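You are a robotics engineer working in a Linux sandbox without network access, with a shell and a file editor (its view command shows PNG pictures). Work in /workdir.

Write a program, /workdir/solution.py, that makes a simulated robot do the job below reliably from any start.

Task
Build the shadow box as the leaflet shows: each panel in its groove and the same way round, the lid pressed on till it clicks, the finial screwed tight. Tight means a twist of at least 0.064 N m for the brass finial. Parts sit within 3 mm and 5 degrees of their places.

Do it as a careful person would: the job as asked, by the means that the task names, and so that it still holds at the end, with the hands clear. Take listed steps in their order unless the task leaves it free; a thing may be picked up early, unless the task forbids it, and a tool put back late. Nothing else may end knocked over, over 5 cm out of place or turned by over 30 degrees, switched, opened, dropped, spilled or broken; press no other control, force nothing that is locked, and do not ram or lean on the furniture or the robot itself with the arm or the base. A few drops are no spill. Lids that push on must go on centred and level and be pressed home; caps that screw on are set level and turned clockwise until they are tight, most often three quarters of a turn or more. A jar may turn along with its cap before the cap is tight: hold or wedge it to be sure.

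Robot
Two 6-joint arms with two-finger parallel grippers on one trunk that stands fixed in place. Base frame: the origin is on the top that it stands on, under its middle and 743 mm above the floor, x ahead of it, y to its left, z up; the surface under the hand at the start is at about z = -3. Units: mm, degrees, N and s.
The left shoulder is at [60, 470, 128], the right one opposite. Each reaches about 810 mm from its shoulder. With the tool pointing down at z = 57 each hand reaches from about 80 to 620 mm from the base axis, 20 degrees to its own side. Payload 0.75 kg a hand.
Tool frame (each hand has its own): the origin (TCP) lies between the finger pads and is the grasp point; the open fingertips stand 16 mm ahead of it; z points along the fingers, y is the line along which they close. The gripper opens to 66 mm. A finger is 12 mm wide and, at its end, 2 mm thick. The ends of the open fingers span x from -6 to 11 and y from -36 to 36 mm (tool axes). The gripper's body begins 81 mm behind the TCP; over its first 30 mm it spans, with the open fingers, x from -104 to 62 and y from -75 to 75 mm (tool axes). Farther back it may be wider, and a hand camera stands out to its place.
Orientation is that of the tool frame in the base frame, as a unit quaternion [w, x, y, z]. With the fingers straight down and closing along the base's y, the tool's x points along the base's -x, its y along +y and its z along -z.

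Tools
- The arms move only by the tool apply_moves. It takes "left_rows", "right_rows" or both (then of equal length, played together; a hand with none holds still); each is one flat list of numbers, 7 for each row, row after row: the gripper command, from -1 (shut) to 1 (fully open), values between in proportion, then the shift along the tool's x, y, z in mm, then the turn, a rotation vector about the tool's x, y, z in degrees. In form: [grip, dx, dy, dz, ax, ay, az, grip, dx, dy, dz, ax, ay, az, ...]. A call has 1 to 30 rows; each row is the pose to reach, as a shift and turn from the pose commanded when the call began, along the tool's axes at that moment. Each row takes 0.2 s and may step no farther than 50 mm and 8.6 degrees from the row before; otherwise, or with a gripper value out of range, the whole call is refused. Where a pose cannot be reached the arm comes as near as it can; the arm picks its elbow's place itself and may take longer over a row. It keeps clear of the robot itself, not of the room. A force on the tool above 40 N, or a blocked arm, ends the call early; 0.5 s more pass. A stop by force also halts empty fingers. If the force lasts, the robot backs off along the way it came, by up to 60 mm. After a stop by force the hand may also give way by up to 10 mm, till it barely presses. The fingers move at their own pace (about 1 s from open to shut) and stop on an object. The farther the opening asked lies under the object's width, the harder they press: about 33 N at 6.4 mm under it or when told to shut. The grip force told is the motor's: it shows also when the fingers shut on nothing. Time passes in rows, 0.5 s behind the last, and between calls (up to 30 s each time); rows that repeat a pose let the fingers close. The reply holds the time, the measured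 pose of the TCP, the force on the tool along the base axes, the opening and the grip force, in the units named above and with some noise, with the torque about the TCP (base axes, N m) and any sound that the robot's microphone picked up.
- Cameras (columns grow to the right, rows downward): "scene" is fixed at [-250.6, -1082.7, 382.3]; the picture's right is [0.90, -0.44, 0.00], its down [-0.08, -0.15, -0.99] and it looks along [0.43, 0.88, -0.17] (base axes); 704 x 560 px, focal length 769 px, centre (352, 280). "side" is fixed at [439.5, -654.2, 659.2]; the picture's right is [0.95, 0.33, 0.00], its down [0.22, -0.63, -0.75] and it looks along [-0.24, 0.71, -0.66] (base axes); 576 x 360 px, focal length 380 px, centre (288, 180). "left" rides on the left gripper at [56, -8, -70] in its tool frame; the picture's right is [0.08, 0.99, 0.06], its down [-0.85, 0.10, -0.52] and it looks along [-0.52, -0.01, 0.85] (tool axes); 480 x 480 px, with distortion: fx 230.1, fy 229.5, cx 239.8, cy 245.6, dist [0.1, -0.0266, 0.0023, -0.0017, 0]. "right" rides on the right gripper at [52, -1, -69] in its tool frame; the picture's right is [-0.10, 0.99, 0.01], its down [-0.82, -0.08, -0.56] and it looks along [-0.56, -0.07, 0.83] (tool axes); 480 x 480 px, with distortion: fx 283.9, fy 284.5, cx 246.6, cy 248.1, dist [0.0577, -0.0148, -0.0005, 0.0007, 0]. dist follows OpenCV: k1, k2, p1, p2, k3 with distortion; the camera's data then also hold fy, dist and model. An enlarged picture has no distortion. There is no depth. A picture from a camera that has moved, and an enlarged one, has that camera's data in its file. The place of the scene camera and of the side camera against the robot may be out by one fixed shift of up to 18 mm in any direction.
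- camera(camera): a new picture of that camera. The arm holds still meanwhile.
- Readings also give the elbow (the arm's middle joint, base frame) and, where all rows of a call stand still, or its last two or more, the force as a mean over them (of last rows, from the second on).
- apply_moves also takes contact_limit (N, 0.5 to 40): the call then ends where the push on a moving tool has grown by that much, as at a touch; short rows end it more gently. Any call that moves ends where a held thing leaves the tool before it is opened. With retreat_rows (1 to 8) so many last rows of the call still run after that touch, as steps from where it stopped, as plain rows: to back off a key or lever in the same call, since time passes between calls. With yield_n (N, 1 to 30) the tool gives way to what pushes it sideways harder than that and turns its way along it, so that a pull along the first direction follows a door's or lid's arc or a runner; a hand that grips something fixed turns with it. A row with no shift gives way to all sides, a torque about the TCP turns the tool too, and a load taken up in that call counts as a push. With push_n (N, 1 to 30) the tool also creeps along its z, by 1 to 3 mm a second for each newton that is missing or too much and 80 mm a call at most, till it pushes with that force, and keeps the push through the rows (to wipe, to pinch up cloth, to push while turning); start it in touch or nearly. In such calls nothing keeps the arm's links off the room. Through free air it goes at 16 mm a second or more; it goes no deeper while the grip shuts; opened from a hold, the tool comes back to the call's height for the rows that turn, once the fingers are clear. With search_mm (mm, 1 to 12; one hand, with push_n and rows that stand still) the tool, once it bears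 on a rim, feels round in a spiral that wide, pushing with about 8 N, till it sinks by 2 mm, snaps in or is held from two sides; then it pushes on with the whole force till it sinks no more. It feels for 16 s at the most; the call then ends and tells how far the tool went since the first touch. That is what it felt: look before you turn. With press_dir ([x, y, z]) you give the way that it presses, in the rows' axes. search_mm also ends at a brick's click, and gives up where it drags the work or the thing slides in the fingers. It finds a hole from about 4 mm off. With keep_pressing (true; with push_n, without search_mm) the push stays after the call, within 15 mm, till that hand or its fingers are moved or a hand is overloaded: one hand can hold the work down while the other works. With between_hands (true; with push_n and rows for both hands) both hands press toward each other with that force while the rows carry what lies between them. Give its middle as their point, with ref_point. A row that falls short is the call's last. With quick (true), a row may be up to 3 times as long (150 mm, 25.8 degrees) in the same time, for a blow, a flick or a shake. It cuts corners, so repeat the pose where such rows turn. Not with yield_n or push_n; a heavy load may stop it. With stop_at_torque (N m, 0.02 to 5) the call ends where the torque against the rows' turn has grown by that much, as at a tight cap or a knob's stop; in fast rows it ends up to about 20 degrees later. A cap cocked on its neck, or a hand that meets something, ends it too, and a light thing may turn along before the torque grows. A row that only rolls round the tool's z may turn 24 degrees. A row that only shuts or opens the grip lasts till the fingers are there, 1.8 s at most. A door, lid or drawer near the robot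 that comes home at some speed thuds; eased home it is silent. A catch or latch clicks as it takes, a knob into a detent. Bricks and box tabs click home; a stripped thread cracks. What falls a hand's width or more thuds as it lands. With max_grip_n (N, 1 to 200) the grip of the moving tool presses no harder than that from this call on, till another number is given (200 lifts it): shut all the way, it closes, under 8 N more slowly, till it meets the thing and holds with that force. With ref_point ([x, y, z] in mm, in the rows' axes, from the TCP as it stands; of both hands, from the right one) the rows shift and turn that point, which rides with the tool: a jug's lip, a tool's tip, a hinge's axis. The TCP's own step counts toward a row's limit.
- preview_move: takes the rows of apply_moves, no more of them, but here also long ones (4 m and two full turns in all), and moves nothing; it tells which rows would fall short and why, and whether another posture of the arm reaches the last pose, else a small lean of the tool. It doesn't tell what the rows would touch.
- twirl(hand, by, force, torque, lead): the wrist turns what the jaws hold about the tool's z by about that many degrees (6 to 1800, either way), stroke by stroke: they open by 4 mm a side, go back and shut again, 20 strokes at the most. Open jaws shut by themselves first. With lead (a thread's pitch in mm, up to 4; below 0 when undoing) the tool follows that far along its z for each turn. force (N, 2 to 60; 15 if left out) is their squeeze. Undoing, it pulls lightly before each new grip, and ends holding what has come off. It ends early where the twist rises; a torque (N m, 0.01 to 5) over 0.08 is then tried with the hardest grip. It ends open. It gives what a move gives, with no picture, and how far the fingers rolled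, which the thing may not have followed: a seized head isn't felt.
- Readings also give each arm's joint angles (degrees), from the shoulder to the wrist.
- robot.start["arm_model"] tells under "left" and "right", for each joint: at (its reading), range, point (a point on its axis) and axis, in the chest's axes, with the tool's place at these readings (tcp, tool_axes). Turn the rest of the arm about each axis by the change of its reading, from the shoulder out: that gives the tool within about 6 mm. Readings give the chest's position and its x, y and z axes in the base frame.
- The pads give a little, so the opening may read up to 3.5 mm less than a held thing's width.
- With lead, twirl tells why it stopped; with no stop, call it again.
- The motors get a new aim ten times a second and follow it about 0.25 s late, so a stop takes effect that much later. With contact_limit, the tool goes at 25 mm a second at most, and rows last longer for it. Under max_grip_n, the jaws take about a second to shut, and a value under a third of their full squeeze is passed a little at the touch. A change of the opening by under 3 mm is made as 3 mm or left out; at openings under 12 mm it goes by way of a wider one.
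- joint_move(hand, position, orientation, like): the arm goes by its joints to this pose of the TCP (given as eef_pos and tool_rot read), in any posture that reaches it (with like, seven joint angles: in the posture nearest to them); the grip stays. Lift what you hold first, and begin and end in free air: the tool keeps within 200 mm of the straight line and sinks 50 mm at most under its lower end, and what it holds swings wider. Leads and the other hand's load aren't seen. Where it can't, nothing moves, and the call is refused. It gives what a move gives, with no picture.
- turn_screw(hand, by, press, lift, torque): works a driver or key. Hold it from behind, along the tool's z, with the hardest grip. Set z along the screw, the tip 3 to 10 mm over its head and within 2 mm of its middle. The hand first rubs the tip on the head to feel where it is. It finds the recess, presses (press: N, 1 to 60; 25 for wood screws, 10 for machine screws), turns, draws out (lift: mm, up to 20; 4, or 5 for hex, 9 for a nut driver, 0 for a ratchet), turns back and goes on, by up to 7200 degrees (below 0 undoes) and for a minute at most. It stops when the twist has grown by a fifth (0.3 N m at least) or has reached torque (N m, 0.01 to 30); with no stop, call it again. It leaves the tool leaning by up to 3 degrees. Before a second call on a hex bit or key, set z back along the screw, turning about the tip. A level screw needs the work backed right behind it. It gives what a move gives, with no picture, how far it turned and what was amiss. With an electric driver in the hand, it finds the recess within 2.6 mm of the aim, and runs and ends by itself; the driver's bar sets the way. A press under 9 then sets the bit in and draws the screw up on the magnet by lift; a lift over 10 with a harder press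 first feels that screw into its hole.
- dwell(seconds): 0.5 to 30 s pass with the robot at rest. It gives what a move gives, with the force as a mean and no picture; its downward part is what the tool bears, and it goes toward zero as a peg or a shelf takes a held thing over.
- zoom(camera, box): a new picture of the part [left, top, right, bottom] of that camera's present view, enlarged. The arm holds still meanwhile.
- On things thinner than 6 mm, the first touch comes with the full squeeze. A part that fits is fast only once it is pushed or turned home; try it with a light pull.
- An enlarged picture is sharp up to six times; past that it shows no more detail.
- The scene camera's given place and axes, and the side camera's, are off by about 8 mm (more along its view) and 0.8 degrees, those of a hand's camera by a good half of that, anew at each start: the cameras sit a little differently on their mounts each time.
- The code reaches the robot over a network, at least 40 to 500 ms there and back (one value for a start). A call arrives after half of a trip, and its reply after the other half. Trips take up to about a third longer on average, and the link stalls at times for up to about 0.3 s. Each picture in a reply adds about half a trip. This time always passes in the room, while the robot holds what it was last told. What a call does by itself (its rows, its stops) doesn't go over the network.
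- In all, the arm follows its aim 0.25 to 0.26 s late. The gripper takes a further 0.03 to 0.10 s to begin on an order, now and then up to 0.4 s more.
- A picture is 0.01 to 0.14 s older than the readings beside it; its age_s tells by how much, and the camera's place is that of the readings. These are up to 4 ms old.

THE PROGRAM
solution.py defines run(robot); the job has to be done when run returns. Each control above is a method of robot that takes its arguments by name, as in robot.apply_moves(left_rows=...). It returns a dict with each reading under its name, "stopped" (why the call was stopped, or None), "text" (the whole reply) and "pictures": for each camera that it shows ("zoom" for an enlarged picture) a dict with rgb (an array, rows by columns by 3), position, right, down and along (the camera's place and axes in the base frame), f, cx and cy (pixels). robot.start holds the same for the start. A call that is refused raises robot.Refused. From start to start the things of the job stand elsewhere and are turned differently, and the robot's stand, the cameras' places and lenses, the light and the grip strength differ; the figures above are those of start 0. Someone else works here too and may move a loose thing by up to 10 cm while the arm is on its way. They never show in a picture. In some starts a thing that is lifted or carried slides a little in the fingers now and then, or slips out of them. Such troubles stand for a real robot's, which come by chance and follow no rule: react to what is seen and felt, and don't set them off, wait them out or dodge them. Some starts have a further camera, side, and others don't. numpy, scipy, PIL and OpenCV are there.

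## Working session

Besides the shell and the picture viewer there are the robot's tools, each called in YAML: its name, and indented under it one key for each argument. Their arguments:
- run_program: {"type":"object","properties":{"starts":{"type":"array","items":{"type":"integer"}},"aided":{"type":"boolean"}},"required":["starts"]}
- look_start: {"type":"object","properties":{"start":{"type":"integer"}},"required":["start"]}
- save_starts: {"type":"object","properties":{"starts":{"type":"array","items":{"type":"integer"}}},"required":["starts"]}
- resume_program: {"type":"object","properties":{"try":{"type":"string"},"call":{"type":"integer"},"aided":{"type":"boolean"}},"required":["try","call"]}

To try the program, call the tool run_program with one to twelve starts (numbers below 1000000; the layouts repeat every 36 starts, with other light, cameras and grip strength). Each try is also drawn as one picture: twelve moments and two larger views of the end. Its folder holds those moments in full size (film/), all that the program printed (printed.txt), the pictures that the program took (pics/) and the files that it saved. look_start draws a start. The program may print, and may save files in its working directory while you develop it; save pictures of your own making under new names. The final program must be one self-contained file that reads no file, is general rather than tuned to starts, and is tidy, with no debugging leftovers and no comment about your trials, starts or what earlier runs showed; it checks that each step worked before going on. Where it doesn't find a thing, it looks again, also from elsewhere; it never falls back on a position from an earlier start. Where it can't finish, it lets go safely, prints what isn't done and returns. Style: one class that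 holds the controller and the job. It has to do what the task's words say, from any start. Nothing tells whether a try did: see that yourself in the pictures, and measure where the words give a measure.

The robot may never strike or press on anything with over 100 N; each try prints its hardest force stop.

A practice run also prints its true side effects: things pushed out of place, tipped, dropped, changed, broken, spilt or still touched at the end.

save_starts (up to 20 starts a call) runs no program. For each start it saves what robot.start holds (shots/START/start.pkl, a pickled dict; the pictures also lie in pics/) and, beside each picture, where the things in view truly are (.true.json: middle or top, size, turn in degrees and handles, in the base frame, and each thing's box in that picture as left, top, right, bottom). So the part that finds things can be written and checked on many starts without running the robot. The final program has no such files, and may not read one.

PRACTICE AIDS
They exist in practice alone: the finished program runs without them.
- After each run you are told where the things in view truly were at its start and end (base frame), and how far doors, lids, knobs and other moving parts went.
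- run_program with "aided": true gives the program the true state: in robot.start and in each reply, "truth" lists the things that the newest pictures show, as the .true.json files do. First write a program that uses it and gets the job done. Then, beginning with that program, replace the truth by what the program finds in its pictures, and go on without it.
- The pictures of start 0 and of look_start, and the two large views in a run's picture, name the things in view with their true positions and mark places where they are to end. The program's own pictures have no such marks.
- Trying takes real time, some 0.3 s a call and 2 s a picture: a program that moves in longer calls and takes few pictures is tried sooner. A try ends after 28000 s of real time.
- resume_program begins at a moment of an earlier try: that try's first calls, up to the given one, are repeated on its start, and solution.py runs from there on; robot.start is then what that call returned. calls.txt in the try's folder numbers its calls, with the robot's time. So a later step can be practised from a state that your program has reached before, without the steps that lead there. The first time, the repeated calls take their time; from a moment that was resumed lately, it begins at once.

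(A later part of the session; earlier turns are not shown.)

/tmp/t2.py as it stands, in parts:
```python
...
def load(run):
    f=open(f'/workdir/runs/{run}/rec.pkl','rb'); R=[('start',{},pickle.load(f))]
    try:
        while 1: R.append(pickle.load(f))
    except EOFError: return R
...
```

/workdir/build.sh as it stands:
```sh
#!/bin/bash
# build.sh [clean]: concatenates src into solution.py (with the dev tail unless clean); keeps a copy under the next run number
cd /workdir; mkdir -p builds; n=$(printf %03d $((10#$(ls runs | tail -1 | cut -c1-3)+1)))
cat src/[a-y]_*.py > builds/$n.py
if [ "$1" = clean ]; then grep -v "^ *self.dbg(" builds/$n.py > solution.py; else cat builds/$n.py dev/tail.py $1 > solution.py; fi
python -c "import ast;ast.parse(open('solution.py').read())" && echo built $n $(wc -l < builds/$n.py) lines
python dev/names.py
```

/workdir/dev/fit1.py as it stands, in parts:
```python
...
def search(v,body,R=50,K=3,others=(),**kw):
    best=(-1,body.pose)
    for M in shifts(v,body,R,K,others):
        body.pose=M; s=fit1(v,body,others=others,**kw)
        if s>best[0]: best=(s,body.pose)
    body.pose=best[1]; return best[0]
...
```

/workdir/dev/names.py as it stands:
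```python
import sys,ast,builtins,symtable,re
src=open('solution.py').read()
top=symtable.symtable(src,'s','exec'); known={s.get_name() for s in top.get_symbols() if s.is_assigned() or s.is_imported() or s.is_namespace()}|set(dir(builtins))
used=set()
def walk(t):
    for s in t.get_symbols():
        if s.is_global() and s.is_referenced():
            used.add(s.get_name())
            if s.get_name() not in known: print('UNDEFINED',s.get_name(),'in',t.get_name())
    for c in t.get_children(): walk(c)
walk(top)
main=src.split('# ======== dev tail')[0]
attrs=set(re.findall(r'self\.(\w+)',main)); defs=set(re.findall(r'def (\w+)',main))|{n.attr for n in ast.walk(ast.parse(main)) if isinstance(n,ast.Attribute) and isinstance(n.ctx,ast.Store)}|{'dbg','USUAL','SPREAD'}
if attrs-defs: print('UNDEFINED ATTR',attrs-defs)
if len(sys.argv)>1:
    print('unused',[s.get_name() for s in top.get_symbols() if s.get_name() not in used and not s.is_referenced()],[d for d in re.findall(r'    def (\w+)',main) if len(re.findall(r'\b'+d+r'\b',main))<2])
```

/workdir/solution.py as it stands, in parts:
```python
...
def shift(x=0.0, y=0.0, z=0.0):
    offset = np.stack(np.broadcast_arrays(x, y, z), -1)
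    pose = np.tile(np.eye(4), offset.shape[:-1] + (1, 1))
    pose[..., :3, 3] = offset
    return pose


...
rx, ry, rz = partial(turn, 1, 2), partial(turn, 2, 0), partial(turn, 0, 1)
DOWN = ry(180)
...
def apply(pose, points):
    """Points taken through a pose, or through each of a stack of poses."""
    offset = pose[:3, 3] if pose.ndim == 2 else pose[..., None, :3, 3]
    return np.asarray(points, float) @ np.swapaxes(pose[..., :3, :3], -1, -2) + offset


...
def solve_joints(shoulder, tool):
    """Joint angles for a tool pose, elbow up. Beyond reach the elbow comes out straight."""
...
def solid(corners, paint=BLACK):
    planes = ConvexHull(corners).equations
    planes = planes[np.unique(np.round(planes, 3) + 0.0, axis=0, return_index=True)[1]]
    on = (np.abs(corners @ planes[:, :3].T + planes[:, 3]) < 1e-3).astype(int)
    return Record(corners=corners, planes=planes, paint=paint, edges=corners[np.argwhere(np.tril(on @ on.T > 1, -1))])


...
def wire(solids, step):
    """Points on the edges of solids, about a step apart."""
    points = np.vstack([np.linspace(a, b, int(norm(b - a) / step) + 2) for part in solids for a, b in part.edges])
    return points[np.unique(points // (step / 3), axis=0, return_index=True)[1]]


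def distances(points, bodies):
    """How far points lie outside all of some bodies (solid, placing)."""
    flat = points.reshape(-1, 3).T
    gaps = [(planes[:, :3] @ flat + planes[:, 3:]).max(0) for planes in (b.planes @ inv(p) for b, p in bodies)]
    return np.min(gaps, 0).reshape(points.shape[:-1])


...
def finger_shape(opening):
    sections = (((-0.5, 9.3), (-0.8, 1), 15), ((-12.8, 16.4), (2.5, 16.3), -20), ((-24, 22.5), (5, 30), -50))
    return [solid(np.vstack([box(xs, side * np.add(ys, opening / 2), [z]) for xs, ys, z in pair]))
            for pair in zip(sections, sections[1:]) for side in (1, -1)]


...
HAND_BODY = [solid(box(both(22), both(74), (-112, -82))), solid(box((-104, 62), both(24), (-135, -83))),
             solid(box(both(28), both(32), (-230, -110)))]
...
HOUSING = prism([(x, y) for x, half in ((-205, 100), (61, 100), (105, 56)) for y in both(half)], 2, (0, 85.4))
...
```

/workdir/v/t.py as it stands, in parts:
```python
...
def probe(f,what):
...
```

```bash
cd /workdir && cat src/f_job.py
```

```text
    # ------------------------------------------------------------------------------------ finding things

    def calibrate(self):
        """Surveys the table, finds the case and the leaflet, and calibrates both arms on the case."""
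        self.forget()
        self.case.least = max(0.72 - 0.05 * self.attempt, 0.58)  # no doubtful fit may get into the calibration
        for arm in self.arms:
            out = self.posture(arm).tool[:2, 3] - arm.shoulder[:2]
            x, y = arm.shoulder[:2] + out * max(0.85, 265 / norm(out))
            self.slide(arm, shift(x, y, 305) @ DOWN, arm.home, pace=40)
            self.grip(arm, NARROW)
        self.survey = []
        for arm in self.arms:
            views = []
            for x, y, yaw, pitch in (230, 260, 90, 16), (230, 230, 90, 0), (230, 140, 90, -15), (255, 190, 25, -22):
                self.travel(arm, shift(x, y * arm.side, 330) @ rz(-yaw * arm.side) @ ry(pitch) @ DOWN)
                views.append(self.snap(arm))
            if arm.tone is None:
                arm.tone = commonest_colour(np.vstack([v.features[:180:4, ::4].reshape(-1, 3) for v in views[:3]]))
                views = [self.balance(view) for view in views]
            self.survey += views
            self.park(arm)
        self.find(self.case, self.survey)
        self.find(self.leaflet, self.survey)
        self.walls = [wall(self.where(self.leaflet) @ shift(y=200) @ rz(yaw)) for yaw in both(6)]
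        # Which way the case faces shows only from its broad sides.
        broadsides = sorted(np.outer(both(0.8), self.where(self.case)[:3, 1]), key=lambda side: -side[1])
        for arm, across in zip(self.arms, broadsides):
            self.survey.append(self.look_at(arm, self.case, UP + across, 50))
            self.park(arm)
        self.unsee(self.case)
        self.find(self.case, self.survey)
        for arm in self.arms:
            seen = 0
            for slack, x, y in (50, 0, 0.3), (25, 0.6, 0.6), (10, -0.6, 0.6), (0, 0, 1.4), (0, 0, 0), (0, -0.3, 0.8):
                seen += self.see(self.look_at(arm, self.case, (x, y * arm.side, 1), slack, fresh=True), self.case)
            self.park(arm)
            if seen < 4:
                raise RuntimeError('the case was not seen well enough')
        self.case.least = 0.58
        self.unsee(self.leaflet)
        self.find(self.leaflet, self.survey, search=False)

    def find_parts(self):
        for thing in self.lid, *self.boards:
            self.find(thing, self.survey)
        self.find_panels()
        self.unexplored = []
        self.find(self.finial, self.survey)

    def find(self, thing, views=(), search=True):
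        """Finds a thing in some views, or else by looking round the table from more and more places.

        Without search, a thing that the views don't show is taken to be where it was.
        """
        lying = np.concatenate([rz(np.arange(0, 360, 30)) @ ry(tilt) for tilt in (90, 60)] + [[np.eye(4)]])
        fallen = []  # other ways for the lid to lie, once it has been lifted
        if thing is self.lid and thing.taken:
            fallen = [shift(z=CASE_TOP), *shift(z=42) @ rx(both(133)),
                      *[shift(z=48) @ ry(pitch) @ rx(roll) for pitch in both(18) for roll in both(155)]]
        attitudes, xs, ys = {
            'case': (rz(np.arange(0, 360, 15)), (80, 480), (-220, 220)),
            'leaflet': (rz(np.arange(-114, -65, 8)), (260, 620), (-280, 280)),
            'left board': (rz(np.arange(0, 180, 10)), (0, 550), (80, 500)),
            'right board': (rz(np.arange(0, 180, 10)), (0, 550), (-500, -80)),
            'lid': (np.concatenate([rz(np.arange(0, 180, 12)) @ way for way in [shift(z=12)] + fallen]),
                    (-60, 550), (-520, 520)),
            'finial': (np.concatenate([shift(z=z) @ lying for z in (8, 23)]), (-100, 560), (-560, 580)),
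        }.get(thing.name, (None, (-60, 600), (-540, 560)))

        def allowed(point):
            return (xs[0] < point[0] < xs[1] and ys[0] < point[1] < ys[1]
                    and (not fallen or self.room(point + 20 * UP) > 0))

        def views_round(point, count, tilt, distance, radius=1e3):
            arm = self.nearest_arm(point)
            self.park(self.other(arm))
            self.grip(arm, NARROW)
            return [self.look(arm, point, toward, distance, radius, self.boards)
                    for toward in (rz(np.arange(count) * 360 / count + 50 * self.attempt) @ ry(tilt))[:, :3, 2]]

        def credible(_, fits):
            """From above, the filled case looks much like the lid."""
            return not fallen or sum((fit.share - 0.7) * fit.count for fit in fits) > 30

        def located_in(pictures):
            return self.locate(thing, pictures, self.candidates(thing, pictures, attitudes, allowed), credible)

        def found_in(pictures):
            if thing.name in PANELS:
                return any(self.locate_panel(thing, views_round(pose[:3, 3], 3, 32, 270, 125))
                           for pose in self.tumbled(thing, pictures)[:2] if allowed(pose[:3, 3]))
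            if thing is self.finial:
                return any(located_in(views_round(glint, 2, 22, 200, 45))
                           for glint in [point for point in self.glints(pictures) if allowed(point)][:2])
            return located_in(pictures)

        before = thing.spot
        self.lose(thing)
        if views and found_in(views):
            return
        if not search:
            thing.spot = before
            return
        places = np.c_[tuple(grid(*[np.linspace(a + 110, b - 110, 2 + (b - a) // 400) for a, b in (xs, ys)], [0]))]
        places = places[self.room(places + 400 * UP, self.things) > 0]
        places = sorted(places, key=lambda place: norm(place - (thing.last + [(np.mean(xs), np.mean(ys), 0)])[0]))
        if not any(found_in(views_round(place, 3, 18, 370)) for place in thing.last + places):
            raise RuntimeError(f'the {thing.name} is not to be found')

    def glints(self, views):
        """Places near the table where small patches of brass show, the clearest first."""
        found = []
        for view in map(self.placed, views):
            brass = likeness(view.features, BRASS)
            patch = cv2.GaussianBlur(brass, (0, 0), 3) - 1.5 * cv2.GaussianBlur(brass, (0, 0), 14)
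            pixels = np.argwhere((patch == ndimage.maximum_filter(patch, 25)) & (patch > 0.12))[:, ::-1]
            eye, lines = view.pose[:3, 3], sight_lines(view, pixels)
            points = eye + lines * (self.table + 15 - eye[2]) / np.minimum(lines[:, 2:], -1e-3)
            printed = cast(view, pixels, [(self.leaflet.rough, self.placing(self.leaflet))])[1] >= 0
            found += zip(patch[tuple(pixels[~printed].T[::-1])], points[~printed])
        places = []
        for _, point in sorted(found, key=lambda entry: -entry[0]):
            if all(norm(point - place) > 40 for place in places):
                places.append(point)
        return places

    def find_boards(self):
        """Looks at each board from four sides, and gives the views that face its panels."""
        facing = []
        for arm, board in zip(self.arms, self.boards):
            self.park(self.other(arm))
            sides = self.where(board) @ rz(np.arange(0, 360, 90) + 12 * (self.attempt % 3)) @ rx(22)
            views = [self.look(arm, self.on(board, z=45)[:3, 3], side, 330, 160, self.things)
                     for side in sides[:, :3, 2]]
            self.find(board, views, search=False)
            facing.append(sorted(views, key=lambda view: abs((inv(self.where(board)) @ view.pose)[1, 3]))[2:])
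        return facing

    def find_panels(self):
        views = self.find_boards()
        self.sort_panels(views)
        for panel in self.panels:
            if not any([self.see(view, panel) for view in views[panel.slot[0] is self.boards[1]]]) and self.attempt < 2:
                raise RuntimeError(f'the {panel.name} does not show in a slot')

    def find_again(self, panel):
        """Finds a panel wherever it has got to. Those that wait in their slots go with the boards."""
        self.lose(panel)
        panel.slot, views = None, self.find_boards()
        for waiting in self.panels:
            if waiting.slot:
                board, y, yaw = waiting.slot
                turned = (inv(self.where(waiting)) @ self.where(board) @ rz(yaw))[0, 0] < 0
                self.suppose_in_slot(waiting, (board, -y, yaw + 180) if turned else waiting.slot)
                for view in views[board is self.boards[1]]:
                    self.see(view, waiting)
        self.find(panel)

    # ------------------------------------------------------------------------------------ handling

    def varied(self, costs):
        """Costs with some chance in them after a failure, so that the same choice isn't made again and again."""
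        return costs + self.random.uniform(0, 6 * self.attempt, costs.shape)

    def reach_for(self, arm, thing, grasp, opening):
        """Puts the open fingers round a thing, after a last look at it. grasp is the tool's pose in its frame."""
        self.travel(arm, self.where(thing) @ grasp @ shift(z=-80))
        self.grip(arm, max(opening, 50))
        holder = self.holder(thing)
        spread = (3 + self.attempt, 2 + self.attempt) if holder else ((2.5, 2.5, 1), (0.7, 0.7, 2))
        self.suppose(thing, self.where(thing), *spread, holder)
        if not self.see(self.snap(arm, self.middle(thing), thing.radius + 25), thing):
            raise RuntimeError(f'the {thing.name} is no longer where it was')
        self.grip(arm, opening)
        self.approach(arm, self.where(thing) @ grasp @ shift(z=[-30, -18, -8, 0]), 10)

    def seize(self, arm, thing, grasp, width):
        """Shuts the fingers on a thing where it is width thick, which centres it between them."""
        if not max(width * self.scale - 3.6, EMPTY) < self.grip(arm, 0) < width * self.scale + 2:
            raise RuntimeError(f'the {thing.name} is not between the fingers')
        tool = self.posture(arm).tool
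        pose = tool @ nudge(inv(grasp), twist(inv(tool) @ self.where(thing), inv(grasp)) * [1, 0, 1, 0, 1, 0])
        self.suppose(thing, pose, (2, 0.5, 2), (0.4, 2, 0.4), arm)

    def pick(self, arm, thing, grasp, width, opening, rise):
        self.park(self.other(arm))
        self.reach_for(arm, thing, grasp, opening)
        thing.taken = Record(pose=self.where(thing), opening=opening, rise=rise)
        self.seize(arm, thing, grasp, width)
        self.withdraw(arm, rise * UP)

    def set_down(self, arm, place):
        thing = self.held(arm)
        self.travel(arm, self.tool_for(thing, shift(z=thing.taken.rise) @ place))
        self.approach(arm, self.tool_for(thing, shift(z=[22, 14]) @ place))
        self.slide(arm, self.tool_for(thing, shift(z=-0.5) @ place), pace=4)
        self.let_go(arm, thing.taken.opening)

    def withdraw(self, arm, step):
        """Takes the tool along a straight step, as far as the joints go."""
        tools = shift(*np.outer(step, np.linspace(0, 1, 12))) @ self.aimed(arm)
        reached = np.cumprod(within_limits(solve_joints(arm.shoulder, tools @ arm.trim), LEEWAY)).sum()
        if reached:
            self.slide(arm, tools[reached - 1], pace=10 if self.held(arm) else 15)

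    def tool_for(self, thing, pose):
        """Where the tool has to be for the thing that it holds to have a pose."""
        return pose @ inv(thing.spot.pose)

    def let_go(self, arm, opening, back=55):
        """Opens the fingers and draws the hand back along them."""
        thing = self.held(arm)
        if thing:
            self.suppose(thing, self.where(thing), 5, 4)
        self.grip(arm, opening)
        self.withdraw(arm, -back * self.aimed(arm)[:3, 2])

    # ------------------------------------------------------------------------------------ the case

    def place_case(self):
        """Stands the case where both hands reach over it and each camera can face the panels."""
        case = self.case
        x, y, skew, flip = grid(np.arange(150, 301, 10), np.arange(-60, 61, 10), (0, -15, 15, -30, 30), (0, 180))
        places = np.concatenate([[self.where(case)], shift(x, y, self.table) @ rz(skew + flip)])
        gaps = self.room(apply(self.placing(case, places), case.skin), [case]).min(1)
        elbow = np.min([solve_joints(self.nearest_arm(self.middle(panel)).shoulder,
                                     places @ shift(0, panel.groove * self.scale, 242 * self.scale) @ DOWN)[:, 2]
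                        for panel in self.panels], 0)
        cost = (np.abs((heading(places) + 90) % 180 - 90) ** 2 / 100 + norm(places[:, :2, 3] - (205, 0), axis=1) / 10
                + np.maximum(45 - gaps, 0) / 3 + 100 * (gaps < 12) + np.maximum(45 - elbow, 0) ** 2 / 15)
        if cost[0] < cost.min() + 6:
            return
        best = np.argsort(cost)[:60]
        along, tilt, flip = grid((0, -18, 18), (0, -15, 15, -28, 28), (0, 180))
        grasps = shift(along, 33.5 * self.scale, CASE_TOP * self.scale - 6) @ ry(tilt) @ rz(flip) @ DOWN @ shift(-4)
        plans = []
        for arm in self.arms:
            self.park(arm)
        for arm in self.arms:
            tools = places[np.r_[0, best], None] @ grasps
            fine = np.all([self.ease(arm, poses, [case]) > 10
                           for poses in (tools, tools @ shift(z=-80), shift(z=70) @ tools)], 0)
            roll = solve_joints(arm.shoulder, tools)[..., 5]
            total = (cost[best, None] + np.abs(along) / 4 + np.abs(tilt) / 8 + np.abs(roll[1:] - roll[0]) / 60
                     + 1e3 * ~(fine[0] & fine[1:]))
            place, grasp = np.unravel_index(total.argmin(), total.shape)
            plans.append((total.min(), arm, places[best[place]], grasps[grasp]))
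        total, arm, place, grasp = min(plans, key=lambda plan: plan[0])
        if total > 1e3:
            raise RuntimeError('no hand can bring the case near')
        self.pick(arm, case, grasp, 4, 26, 30)
        self.set_down(arm, place)
        if not self.see(self.look_at(arm, case, (0, 0.4 * arm.side, 1), 20), case):
            raise RuntimeError('the case is not where it was put')

    # ------------------------------------------------------------------------------------ the panels

    def watch(self, watcher, height, yaw, rise=28, distance=290, radius=150):
        """A view of the case, round a point at some height, from the watcher's side of it."""
        across = self.where(self.case)[:3, 1]
        across = rz(yaw)[:3, :3] @ across * np.sign(across[1]) * watcher.side
        self.grip(watcher, NARROW)
        return self.look(watcher, self.on(self.case, z=height)[:3, 3], across + UP * np.tan(np.radians(rise)), distance,
                         radius, [self.case] + [thing for thing in self.things if thing.seat or self.holder(thing)])

    def renew(self, *things):
        """Allows for things having been nudged or having slid in the fingers, the more so after a failure."""
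        for thing in things:
            holder = self.holder(thing)
            mm, degrees = np.array([(2, 0.3, 2), (0.2, 2, 0.2)] if holder else (2, 1)) * min(1 + self.attempt, 3)
            self.suppose(thing, self.where(thing), mm, degrees, holder)

    def measure(self, view, *things):
        for thing in things:
            if not self.see(view, thing):
                raise RuntimeError(f'the {thing.name} is not where it should be')

    def fit_panel(self, panel):
        seat = 0, panel.groove, CASE_FLOOR + PANEL_HEIGHT
        off = apply(inv(self.placing(self.case)), self.middle(panel)) - seat - panel.middle
        if not self.holder(panel) and norm(off / (4, 4, 9)) < 1:
            panel.seat = seat
        if not panel.seat:
            self.insert_panel(panel)
        self.check_panel(panel)

    def hold_by_top(self, panel):
        """Gets a panel into a hand that can put it in, and gives that arm.

        If need be, the other hand takes it over: by its top edge if that is free, or else by one that leaves it free.
        """
        if not self.holder(panel):
            self.take_panel(panel)
        holds = self.holds((0, 0.3), (0, 12))
        for count in range(4):
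            arm = self.holder(panel)
            if self.attempt or count:
                self.examine(panel)
            if self.unfitness(arm, panel, inv(panel.spot.pose)) < 1:
                return arm
            unfit = self.unfitness(self.other(arm), panel, holds.last)
            self.hand_over(panel, holds.last, holds.cost + unfit * (100 + holds.last[:, 2, 3] / 3), 3)
        raise RuntimeError(f'no hand gets a good hold on the {panel.name}')

    def insert_panel(self, panel):
        case, groove, arm = self.case, panel.groove, self.hold_by_top(panel)
        watcher = self.other(arm)

        def entry(*how):
            return self.tool_for(panel, self.entry(panel, *how))

        def corners():
            """The panel's lower corners, from the groove's mouth."""
            return apply(inv(self.on(case, 0, groove, CASE_TOP)) @ self.placing(panel), lower_corners)

        lower_corners = box(both(PANEL_HALF), [0], [-PANEL_HEIGHT])
        self.travel(arm, entry(17))
        self.renew(case, panel)
        view = self.watch(watcher, 155, -25)
        self.dbg('facing', self.fit(view, panel, rz(180)).support, self.fit(view, panel).support)
        if len(panel.solids) > 1 and self.fit(view, panel, rz(180)).support > self.fit(view, panel).support:
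            self.suppose(panel, self.where(panel) @ rz(180), (2, 0.5, 2), (0.4, 2, 0.4), arm)
            self.measure(view, panel, case)
            self.park(watcher)
            self.travel(arm, entry(17))
        else:
            self.measure(view, panel, case)
        self.measure(self.watch(watcher, 155, 25), panel, case)

        # The low corner goes in first and is led against the wall, which leaves all the play to the other one.
        self.hover(arm, entry(5), 105, (0.6, 1, 2, 0.3))
        self.slide(arm, entry(-4), pace=3)
        self.dbg('in', corners())
        trim = arm.trim
        gap = CASE_INNER * self.scale - corners()[1, 0]
        self.trim(arm, np.r_[(0.9 + 0.6 * gap) * self.where(case)[:3, 0] @ entry(0)[:3, :3], 0], 105)
        self.slide(arm, entry(-5), entry(-19), pace=2)
        self.dbg('down', corners())
        self.renew(case, panel)
        self.measure(self.snap(watcher, self.on(case, z=120)[:3, 3], 135), panel, case)
        self.dbg('seen', corners())
        if corners()[:, 2].max() > -1.3 or np.abs(corners()[:, 1]).max() > 4:
            raise RuntimeError(f'the {panel.name} did not enter its groove')
        panel.seat = 0, groove, CASE_FLOOR + PANEL_HEIGHT
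        arm.trim = trim
        self.approach(arm, [entry(-22, 1, 2.5)] + [entry(-depth, 0.75, 0) for depth in (30, 50, 70)], 60)
        self.dbg('deep', corners())
        self.slide(arm, entry(-82 if groove == GROOVES[0] else -87, 0.75, 0), pace=5)
        self.dbg('end', corners())
        self.let_go(arm, NARROW)

    def check_panel(self, panel):
        """Looks whether a panel has slid home. If that doesn't show, the fingertips push it down and feel for it."""
        case = self.case
        arm = self.closest_hand(case)
        self.suppose(panel, self.on(case, *panel.seat), (1, 1, 3), 0.5)
        self.renew(case)
        view = self.watch(self.other(arm), 90, 0, 50)
        self.measure(view, case)
        seat = self.on(case, *panel.seat)
        home = self.see(view, panel) and norm(twist(seat, self.where(panel))[:3]) < 2.5
        self.dbg('seat', twist(self.where(panel), seat)[:3])
        if not home:
            self.grip(arm, 0)
            tools = seat @ rz([90, -90]) @ DOWN @ shift(-4, 0, -15)
            tool = tools[np.abs(solve_joints(arm.shoulder, tools)[:, 5]).argmin()]
            self.park(self.other(arm))
            self.travel(arm, shift(z=100) @ tool)
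            self.approach(arm, shift(z=[60, 30, 15, 0]) @ tool, 15)
            self.bear_down(arm, 7)
            proud = self.miss(arm, tool, 15)[2]
            self.dbg('felt', proud)
            self.relax(arm)
            self.withdraw(arm, 55 * UP)
            if abs(proud) > 3.5:
                raise RuntimeError(f'the {panel.name} is not down in its groove')
        panel.spot, panel.rough = None, [panel.hull]

    def closest_hand(self, thing):
        return min(self.arms, key=lambda arm: norm(self.posture(arm).tool[:2, 3] - self.middle(thing)[:2]))
```

```bash
cd /workdir && cat > v/m79.py <<'E'
import cv2,numpy as np,glob
ims=[]
for s in (281,285):
    F=sorted(glob.glob(f'runs/079_start{s}/pics/*zoom.png'))[-7:]
    print(F)
    ims.append(np.hstack([cv2.resize(cv2.imread(f),(400,400)) for f in (F[2],F[3],F[5],F[6])]))
cv2.imwrite('v/m79.png',np.vstack(ims))
E
./py v/m79.py; cat dev/off.py | head -60; cat dev/ed.py; cat py
```

```text
['runs/079_start281/pics/717_zoom.png', 'runs/079_start281/pics/725_zoom.png', 'runs/079_start281/pics/730_zoom.png', 'runs/079_start281/pics/733_zoom.png', 'runs/079_start281/pics/736_zoom.png', 'runs/079_start281/pics/739_zoom.png', 'runs/079_start281/pics/742_zoom.png']
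['runs/079_start285/pics/814_zoom.png', 'runs/079_start285/pics/823_zoom.png', 'runs/079_start285/pics/829_zoom.png', 'runs/079_start285/pics/832_zoom.png', 'runs/079_start285/pics/835_zoom.png', 'runs/079_start285/pics/838_zoom.png', 'runs/079_start285/pics/841_zoom.png']
import sys,glob,pickle,time; sys.path[:0]=['/workdir/dev','/workdir']
src=''.join(open(f).read() for f in sorted(glob.glob('/workdir/src/[a-y]_*.py'))); open('/workdir/v/sol.py','w').write(src)
exec(compile(src,'/workdir/v/sol.py','exec'))
from truth import truth; from sheet import sheet
np.set_printoptions(suppress=True,precision=2,linewidth=200)
def tscale(s):
    t=truth(s); return np.sum([t[n]['size'] for n in('grooved case','gabled lid','slotted board')])/(176+92+114.55+165.2+80.2+53+190+210+16)
def tpose(t): return shift(*t['centre'][:2],t['foot_top_z'][0])@rz(t['yaw'])
def load7(s):
    L=pickle.load(open(f'/workdir/runs/007_start{s}/log.pkl','rb')); B=ShadowBoxBuilder(Record(start=L[0]['r'])); V=[]
    for e in L:
        if 'zoom' in e['r'].get('pictures',{}):
            B.readings=e['last']; p=e['r']['pictures']['zoom']; v=B.make_view(B.arms[e['h']=='right'],p); v.tag=e['tag']; v.rgb=p['rgb']; V.append(v)
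    for a in B.arms: a.tone=commonest_colour(np.vstack([v.features[:180:4,::4].reshape(-1,3) for v in V if v.tag=='survey' and v.arm is a]))
    for v in V: B.balance(v)
    return B,V
def draw(B,v,things,poses=None,z=1):
    v.pose=B.posture(v.arm,v.read).camera
    im=cv2.resize(v.rgb[:,:,::-1],None,fx=z,fy=z,interpolation=cv2.INTER_CUBIC).copy()
    for i,t in enumerate(things):
        P=B.placing(t,poses[i] if poses else B.expectation(v.arm,v.read,t.spot)[0])
        c=visible_edges(v,t.solids,P,B.screens(v,t),5); u=project(v,apply(P,c.points))[0]
        for p,bd in zip((u+.5)*z-.5,c.border): cv2.circle(im,tuple((p*8).astype(int).tolist()),7,(255,0,255) if bd else (255,0,0),-1,cv2.LINE_AA,3)
    return im
def loadcal(s):
    B,V=load7(s); B.unknowns,B.covariance,B.spots,B.sightings,B.arms,B.case.spot=pickle.load(open(f'/workdir/v/cal{s}.pkl','rb'))
    for v in V: v.arm=B.arms[v.arm.name=='right']
    return B,V,[v for v in V if v.tag=='survey'],truth(s)
def loadcal(s):
    B,V=load7(s); D=pickle.load(open(f'/workdir/v/cal{s}.pkl','rb'))
    for k in 'unknowns covariance spots sightings arms'.split(): setattr(B,k,D[k])
    for a,b in zip(B.things,D['things']): a.spot=b.spot
    for v in V: v.arm=B.arms[v.arm.name=='right']
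    return B,V,[v for v in V if v.tag=='survey'],truth(s)
def observe(B,v,th,pose=None):
    e,v.pose,J=B.expectation(v.arm,v.read,th.spot)
    return Record(v=Record(**v.__dict__),pose=e if pose is None else pose,exp=e,cov=J@B.uncertainty(th.spot)@J.T+np.diag([.05]*3+[2e-6]*3),others=B.screens(v,th),size=B.size(th))
def fit_dims(fn,par,free,obs,sigs,pr=.05):
    for sig in sigs:
        H=np.eye(len(free))*pr; g=np.zeros(len(free)); keep=[]; hits=[]
        S=fn(Record(**par)); dS=[fn(Record(**{**par,f:par[f]+.01})) for f in free]
        E=np.vstack([p.edges for p in S]); idx=[[np.abs(p.edges[:,:,None]-p.corners).sum(-1).argmin(-1)] for p in S]
        dE=[(np.vstack([p.corners[i[0]] for p,i in zip(D,idx)])-E)*100 for D in dS]
        for o in obs:
            v=o.v; P=o.pose*[o.size,o.size,o.size,1]; c=visible_edges(v,S,P,o.others,3)
            if len(c.points)<12: continue
            run=E[:,1]-E[:,0]; tt=np.clip(((c.points[:,None]-E[:,0])*run).sum(-1)/(run**2).sum(-1),0,1); k=norm(E[:,0]+tt[...,None]*run-c.points[:,None],axis=-1).argmin(1); tt=tt[np.arange(len(k)),k][:,None]
            u,n,z=lay_out(v,P,c.points,c.tangents); off,m=match_edges(v,c,u,n,sig)
            gain=np.c_[n*v.f,(n*(v.centre-u)).sum(1)]/z[:,None]@v.pose[:3,:3].T
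            Jp=np.c_[gain,np.cross(c.points@P[:3,:3].T,gain)]; Jd=np.array([(gain*((d[k,0]*(1-tt)+d[k,1]*tt)@P[:3,:3].T)).sum(1) for d in dE]).T
            w=m/(1+(off/(sig*1.2))**2)**2*.5; A=inv(Jp.T@(Jp*w[:,None])+inv(o.cov)); b=Jp.T@(w*off)+inv(o.cov)@twist(o.exp,o.pose); C=Jd.T@(Jp*w[:,None])
            H+=Jd.T@(Jd*w[:,None])-C@A@C.T; g+=Jd.T@(w*off)-C@A@b; keep.append((o,A,b,C)); hits.append((np.minimum(m/.25,1)*(abs(off)<1.2)).mean())
        d=np.linalg.solve(H,g)
        for f,x in zip(free,d): par[f]+=x
        for o,A,b,C in keep: o.pose=nudge(o.pose,A@(b-C.T@d))
    print(', '.join(f'{k}={x:.2f}' for k,x in par.items()),'share',np.percentile(hits,[0,10,50,100])); return par
def loadstate(f='/workdir/v/state.pkl'):
    D,a,st=pickle.load(open(f,'rb')); B=ShadowBoxBuilder(Record(start=st)); B.__dict__.update(D); return B,a
import glob,re
def rep(a,b,n=1):
    hit=[f for f in glob.glob('/workdir/src/*.py') if a in open(f).read()]
    assert len(hit)>=1,('missing',a[:80])
    c=sum(open(f).read().count(a) for f in hit); assert n==0 or c==n,('count',c,a[:80])
    for f in hit: s=open(f).read(); open(f,'w').write(s.replace(a,b))
def fn(name,new):
    "replace a def (top level or method) by new text"
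    for f in sorted(glob.glob('/workdir/src/[a-y]*.py')):
        s=open(f).read(); m=re.search(r'^( {0,4})def '+name+r'\(.*\n(?:(?:\1 .*)?\n)*',s,re.M)
        if m:
            old=m.group(0); tail=old[len(old.rstrip('\n')):]
            open(f,'w').write(s.replace(old,new.strip('\n')+tail if new else '')); return
    raise Exception('missing '+name)
#!/bin/bash
PYTHONPATH=$PYTHONPATH:/workdir/dev OMP_NUM_THREADS=1 exec python "$@"
```

View /workdir/v/m79.png

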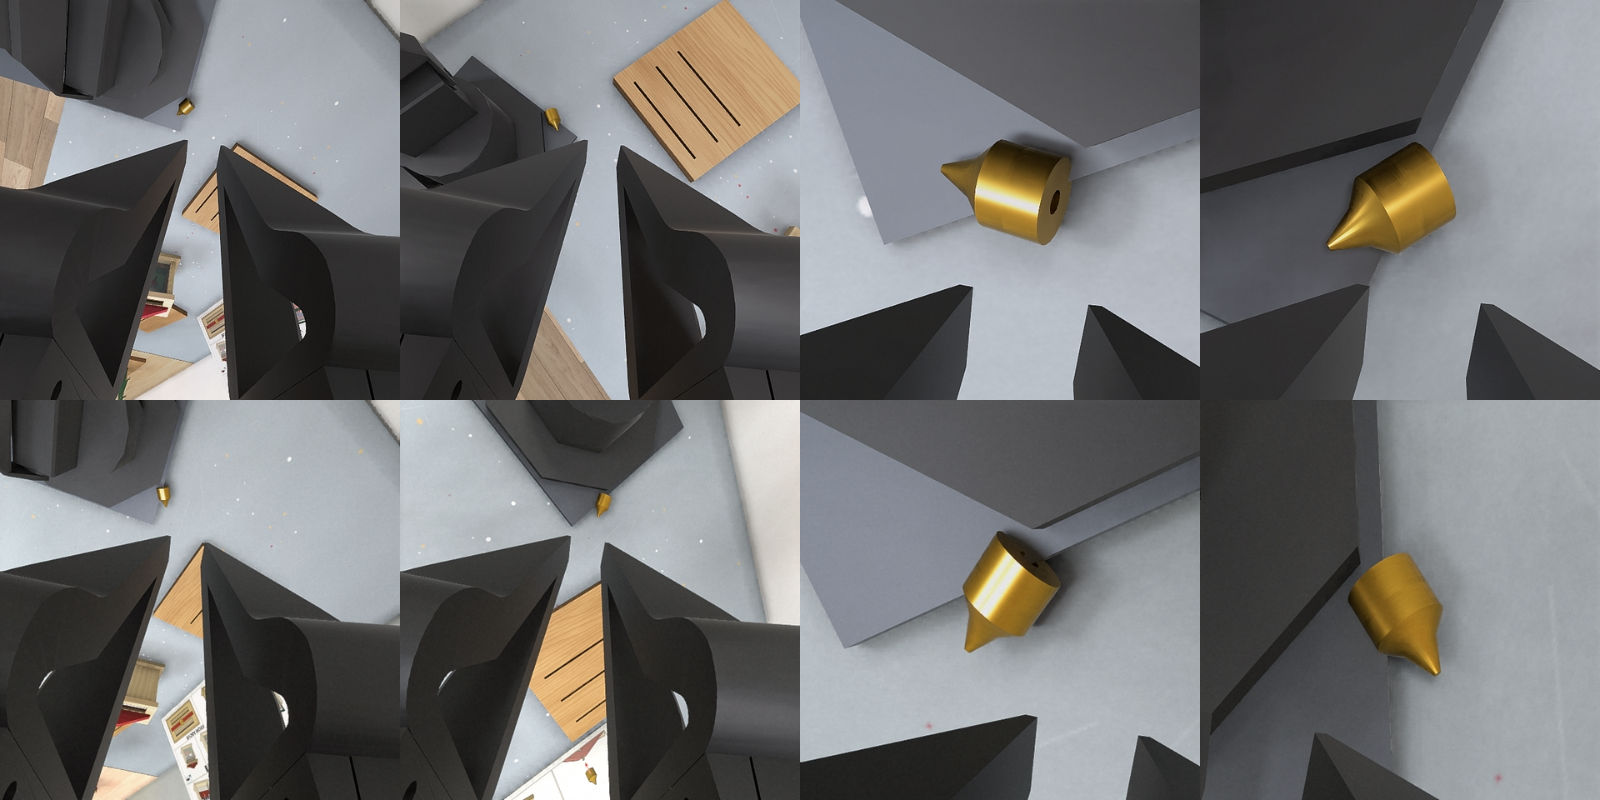

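```bash
cd /workdir && grep -l "preview" v/*.py dev/*.py builds/*.py 2>/dev/null; grep -l -i "itself\|own base\|keeps clear" runs/*/printed.txt runs/*/log.txt 2>/dev/null | head -20; ls runs/079_start279; cat dev/x.py | head -70
```

```text
calls.txt
film
film.png
pics
printed.txt
solution.py

def run(robot):
    B=auto(robot,'076_start271/state6??')
    print(B.achieve('fin',B.fit_finial,B.finial) and B.achieve('screw',B.screw_finial,B.finial))
```

View /workdir/runs/079_start279/film.png

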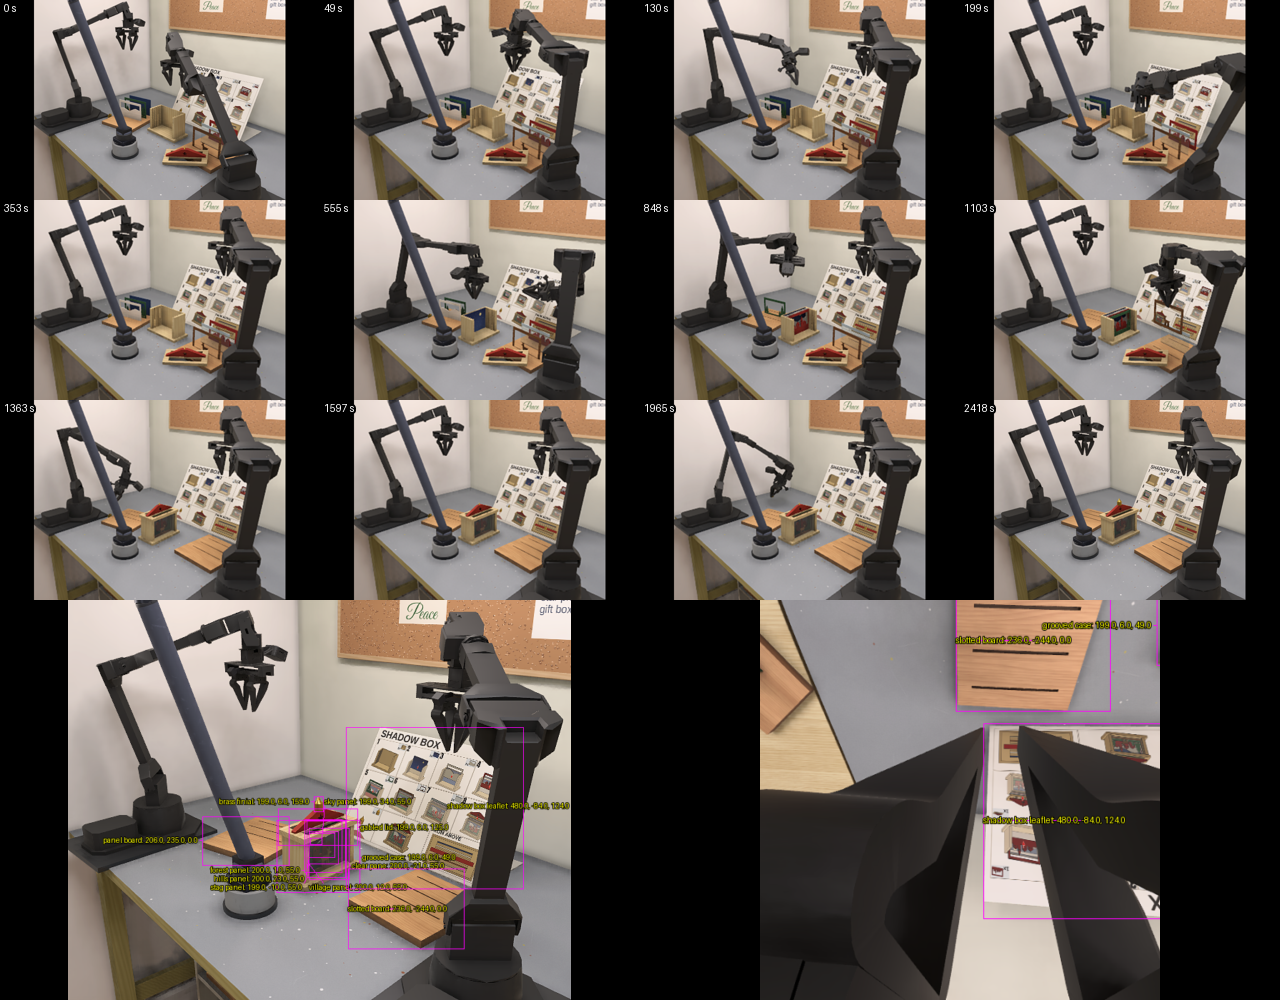

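```bash
cd /workdir && awk '$2>1330 && $2<1520' runs/079_start279/calls.txt | awk '{printf "%s:%d%s ", $1,$2,substr($4,1,1)}'; echo; ls runs/079_start279/pics | grep png | sed -n '150,215p' | tr '\n' ' '; cat runs/079_start279/pics/$(ls runs/079_start279/pics | grep json | sed -n 160p) | head -c 700
```

```text
567:1331a 568:1334a 569:1339a 570:1343a 571:1345d 572:1345z 573:1349a 574:1350a 575:1352a 576:1356a 577:1358a 578:1360d 579:1360z 580:1362a 581:1366a 582:1368a 583:1369a 584:1371a 585:1372a 586:1374a 587:1375j 588:1378a 589:1379j 590:1382a 591:1384d 592:1384z 593:1386a 594:1389a 595:1391d 596:1391z 597:1396a 598:1399a 599:1401d 600:1401z 601:1404a 602:1406d 603:1406z 604:1411a 605:1413a 606:1414d 607:1415z 608:1419a 609:1421d 610:1421z 611:1431a 612:1433a 613:1435a 614:1437j 615:1439a 616:1441a 617:1443d 618:1443z 619:1445a 620:1448a 621:1450a 622:1452a 623:1453a 624:1455a 625:1457a 626:1458a 627:1461a 628:1462j 629:1467a 630:1468d 631:1469z 632:1473a 633:1475a 634:1476j 635:1479a 636:1480d 637:1481z 638:1485a 639:1486d 640:1487z 641:1492a 642:1493d 643:1493z 644:1497a 645:1498d 646:1499z 647:1504a 648:1505a 649:1506d 650:1507z 651:1516a 652:1518a 
910_zoom.png 917_zoom.png 936_zoom.png 940_zoom.png 943_zoom.png 946_zoom.png 949_zoom.png 953_zoom.png 968_zoom.png 972_zoom.png 978_zoom.png 984_zoom.png 988_zoom.png 993_zoom.png {"position": [342.0, -170.3, 235.1], "right": [0.857, 0.4776, -0.1931], "down": [0.1645, -0.609, -0.7759], "along": [-0.4883, 0.6332, -0.6006], "f": 755.2, "cx": 191.6, "cy": 531.9, "age_s": 0.044}
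```

```bash
cd /workdir && cp -r src src_079 && cp solution.py builds/clean_079.py && cat > dev/x.py <<'E'

def run(robot):
    home=shift(252,288,332)@DOWN
    robot.joint_move(hand='left',position=[252,288,332],orientation=[0,0,1,0],like=robot.start['left_joint angles'])
    sh=np.array([60,470,128.]); base=[(solid(HOUSING),shift(60,470))]
    first=True
    for opening in 33,0:
      robot.apply_moves(left_rows=[opening/33-1,0,0,0,0,0,0]*3)
      hand=wire(finger_shape(opening)+HAND_BODY[:2],6)
      for (px,py,yaw) in (150,399,-45),(165,414,-22),(165,440,0):
        for tilt,roll in (0,0),(0,180),(15,0),(15,180),(30,0),(30,180),(45,180),(20,90),(35,90):
            d=np.arange(28,-2,-1.)
            tools=shift(px,py,2)@rz(yaw)@shift(d)@ry(tilt)@rz(roll)@DOWN@shift(-4.4,0,-15)
            st_=inv(home)@tools
            rows=np.c_[np.full(len(d),opening/33-1),st_[:,:3,3],Rotation.from_matrix(st_[:,:3,:3]).as_rotvec(degrees=True)]
            try: t=robot.preview_move(left_rows=rows.ravel().tolist())['text']
            except robot.Refused as e: t='REF '+str(e)
            g=distances(apply(tools,hand),base)
            if first: print(t[:900]); first=False
            pickle.dump((opening,px,py,tilt,roll,g.min(1),hand[g.argmin(1)],solve_joints(sh,tools),t),open('probe.pkl','ab'))
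E
./build.sh dev/x.py
```

```text
built 080 2209 lines
```

resume_program:
  try: "079_start285"
  call: 785

```text
start 285: the program ran to its end; ended at 1673 s after 57 calls; force stops 0; side effects: none; picture: runs/080_start285/film.png
truly, at the start (base frame, mm): grooved case middle [257.0, 3.0, 47.0], turned -82.0 degrees; sky panel middle [359.0, 247.0, 44.0], turned -102.0 degrees; hills panel middle [173.0, -233.0, 44.0], turned 68.0 degrees; village panel middle [405.0, 236.0, 44.0], turned 78.0 degrees; forest panel middle [313.0, 257.0, 44.0], turned -102.0 degrees; stag panel middle [208.0, -246.0, 44.0], turned -111.0 degrees; clear pane middle [243.0, -260.0, 44.0], turned -111.0 degrees; gabled lid middle [41.0, -275.0, 28.0], turned -107.0 degrees; brass finial middle [175.0, 332.0, 3.0], turned -35.0 degrees; slotted board middle [336.0, 252.0, 1.0], turned -102.0 degrees; shadow box leaflet middle [489.0, -27.0, 126.0], turned -103.0 degrees; panel board middle [169.0, -231.0, 1.0], turned -112.0 degrees
truly, at the end (base frame, mm): grooved case middle [202.0, -4.0, 47.0], turned -3.0 degrees; sky panel middle [203.0, 22.0, 53.0], turned -3.0 degrees; hills panel middle [204.0, 12.0, 53.0], turned -3.0 degrees; village panel middle [202.0, 2.0, 53.0], turned -3.0 degrees; forest panel middle [202.0, -9.0, 53.0], turned -3.0 degrees; stag panel middle [202.0, -19.0, 53.0], turned -3.0 degrees; clear pane middle [202.0, -29.0, 53.0], turned 177.0 degrees; gabled lid middle [202.0, -4.0, 120.0], turned 178.0 degrees; brass finial middle [173.0, 410.0, 2.0], turned 28.0 degrees; slotted board middle [332.0, 253.0, 1.0], turned -102.0 degrees; panel board middle [169.0, -232.0, 1.0], turned -112.0 degrees; shadow box leaflet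 middle [489.0, -27.0, 126.0], turned -103.0 degrees
left hand would fall short: row 8, 9, 10, 11, 12, 13, 14, 15, 16, 17, 18, 19, 20, 21, 22, 23, 24, 25, 26, 27, 28, 29, 30 (row 8: the arm would meet the robot's body; short by 3.0 mm and 0.0 degrees; no clear posture reaches the last pose from here)
```

```bash
cd /workdir && cat > v/pr.py <<'E'
import pickle,re,numpy as np
np.set_printoptions(suppress=True,precision=1,linewidth=200)
f=open('runs/080_start285/probe.pkl','rb')
while 1:
    try: o,px,py,tilt,roll,g,pt,q,t=pickle.load(f)
    except EOFError: break
    m=re.search(r'\(row (\d+): ([^;]*); short by ([\d.]+) mm and ([\d.]+)',t)
    if m:
        i=int(m[1])-1; print(o,px,py,tilt,roll,'d',28-i,'gap',round(g[i],1),pt[i],'q',q[i][[2,4]],m[2][-14:],m[3],m[4])
    else: print(o,px,py,tilt,roll,t[:80])
E
./py v/pr.py
```

```text
33 150 399 0 0 d 21 gap 2.9 [ 22.5 -41.5 -50. ] q [159.6  46.3] e robot's body 3.0 0.0
33 150 399 0 180 d 28 gap -0.4 [-24.   21.5 -50. ] q [159.9  46.4] e robot's body 17.0 7.0
33 150 399 15 0 d 3 gap -1.7 [  9.3 -17.5  15. ] q [153.9  56.4] e robot's body 3.0 0.0
33 150 399 15 180 d 11 gap 0.4 [-24.   21.5 -50. ] q [153.8  57.1] e robot's body 3.0 0.0
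33 150 399 30 0 every row is in reach
33 150 399 30 180 d 28 gap 23.8 [ -0.5 -17.5  15. ] q [141.9  67.7]  the shoulder) 6.0 3.0
33 150 399 45 180 d 28 gap 24.5 [ -0.5 -17.5  15. ] q [133.6  78.5]  the shoulder) 7.0 3.0
33 150 399 20 90 d 20 gap -1.5 [  5.1  46.5 -50. ] q [148.5  59.9] e robot's body 4.0 0.0
33 150 399 35 90 d 10 gap -4.3 [ 9.3 17.5 15. ] q [142.   69.7] e robot's body 4.0 0.0
33 165 414 0 0 d 15 gap 5.2 [ 22.5  21.5 -50. ] q [159.9  46.4] e robot's body 3.0 0.0
33 165 414 0 180 d 28 gap 7.7 [-24.  -21.5 -50. ] q [159.2  46. ]  the shoulder) 22.0 10.0
33 165 414 15 0 every row is in reach
33 165 414 15 180 d 28 gap 22.4 [-38.8 -24.  -83. ] q [149.8  56.8]  the shoulder) 18.0 9.0
33 165 414 30 0 every row is in reach
33 165 414 30 180 d 28 gap 27.9 [ -0.5 -15.7  15. ] q [141.   67.9]  the shoulder) 18.0 9.0
33 165 414 45 180 d 28 gap 28.6 [ -0.5 -15.7  15. ] q [132.7  78.9]  the shoulder) 18.0 9.0
33 165 414 20 90 d 14 gap -6.4 [  5.1  46.5 -50. ] q [148.9  60. ] e robot's body 4.0 0.0
33 165 414 35 90 d 6 gap -7.7 [ 4.4 17.5 15. ] q [142.1  69.8] e robot's body 3.0 0.0
33 165 440 0 0 d 27 gap 8.9 [ 22.5 -26.5 -50. ] q [159.6  46.3] e robot's body 3.0 0.0
33 165 440 0 180 d 28 gap -0.4 [-24.  -41.5 -50. ] q [160.9  47. ]  the shoulder) 44.0 23.0
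33 165 440 15 0 d 8 gap 3.3 [  9.3 -17.5  15. ] q [154.2  56.3] e robot's body 3.0 0.0
33 165 440 15 180 d 28 gap 17.4 [-24.  -46.5 -50. ] q [151.9  56.8]  the shoulder) 34.0 18.0
33 165 440 30 0 every row is in reach
33 165 440 30 180 d 28 gap 23.8 [ -0.5 -17.5  15. ] q [143.3  67.2]  the shoulder) 27.0 15.0
33 165 440 45 180 d 28 gap 24.5 [ -0.5 -17.5  15. ] q [135.3  77.7]  the shoulder) 25.0 14.0
33 165 440 20 90 d 21 gap -0.5 [-24.   46.5 -50. ] q [149.8  59.8] e robot's body 4.0 0.0
33 165 440 35 90 d 12 gap -2.3 [-0.5 17.5 15. ] q [143.3  69.3] e robot's body 4.0 0.0
0 150 399 0 0 d 23 gap 4.9 [ 22.5 -30.  -50. ] q [159.3  46.1] e robot's body 3.0 0.0
0 150 399 0 180 d 28 gap -0.4 [-24. -20. -50.] q [159.9  46.4] e robot's body 18.0 7.0
0 150 399 15 0 d 5 gap 0.3 [ 9.3 -0.8 15. ] q [153.5  56.3] e robot's body 4.0 0.0
0 150 399 15 180 d 13 gap 2.4 [-24. -20. -50.] q [153.4  57.1] e robot's body 4.0 0.0
0 150 399 30 0 every row is in reach
0 150 399 30 180 d 28 gap 23.8 [-0.5 -0.8 15. ] q [141.9  67.7]  the shoulder) 6.0 3.0
0 150 399 45 180 d 28 gap 24.5 [-0.5 -0.8 15. ] q [133.6  78.5]  the shoulder) 7.0 3.0
0 150 399 20 90 d 4 gap -2.0 [ -0.8  30.  -50. ] q [151.5  59.8] e robot's body 4.0 0.0
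0 150 399 35 90 every row is in reach
0 165 414 0 0 d 18 gap 1.8 [ 22.5   5.  -50. ] q [159.4  46.1] e robot's body 4.0 0.0
0 165 414 0 180 d 28 gap 1.5 [-24.  -5. -50.] q [159.2  46. ]  the shoulder) 22.0 10.0
0 165 414 15 0 d 0 gap -4.0 [10.5  0.2  9.2] q [153.6  56.4] e robot's body 4.0 0.0
0 165 414 15 180 d 28 gap 18.0 [-24.   5. -50.] q [149.8  56.8]  the shoulder) 18.0 9.0
0 165 414 30 0 every row is in reach
0 165 414 30 180 d 28 gap 22.3 [-0.5  1.  15. ] q [141.   67.9]  the shoulder) 18.0 9.0
0 165 414 45 180 d 28 gap 23.0 [-0.5  1.  15. ] q [132.7  78.9]  the shoulder) 18.0 9.0
0 165 414 20 90 every row is in reach
0 165 414 35 90 every row is in reach
0 165 440 0 0 d 24 gap 5.9 [ 22.5 -25.  -50. ] q [160.1  46.6] e robot's body 4.0 0.0
0 165 440 0 180 d 28 gap -0.4 [-24. -30. -50.] q [160.9  47. ]  the shoulder) 44.0 23.0
0 165 440 15 0 d 7 gap 2.3 [ 9.3 -0.8 15. ] q [154.4  56.3] e robot's body 4.0 0.0
0 165 440 15 180 d 28 gap 17.4 [-24. -30. -50.] q [151.9  56.8]  the shoulder) 34.0 18.0
0 165 440 30 0 every row is in reach
0 165 440 30 180 d 28 gap 23.8 [-0.5 -0.8 15. ] q [143.3  67.2]  the shoulder) 27.0 15.0
0 165 440 45 180 d 28 gap 24.5 [-0.5 -0.8 15. ] q [135.3  77.7]  the shoulder) 25.0 14.0
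0 165 440 20 90 d 5 gap -1.0 [-24.  30. -50.] q [152.8  59.8] e robot's body 3.0 0.0
0 165 440 35 90 every row is in reach
```

```bash
cd /workdir && ./build.sh
```

```text
built 081 2209 lines
```

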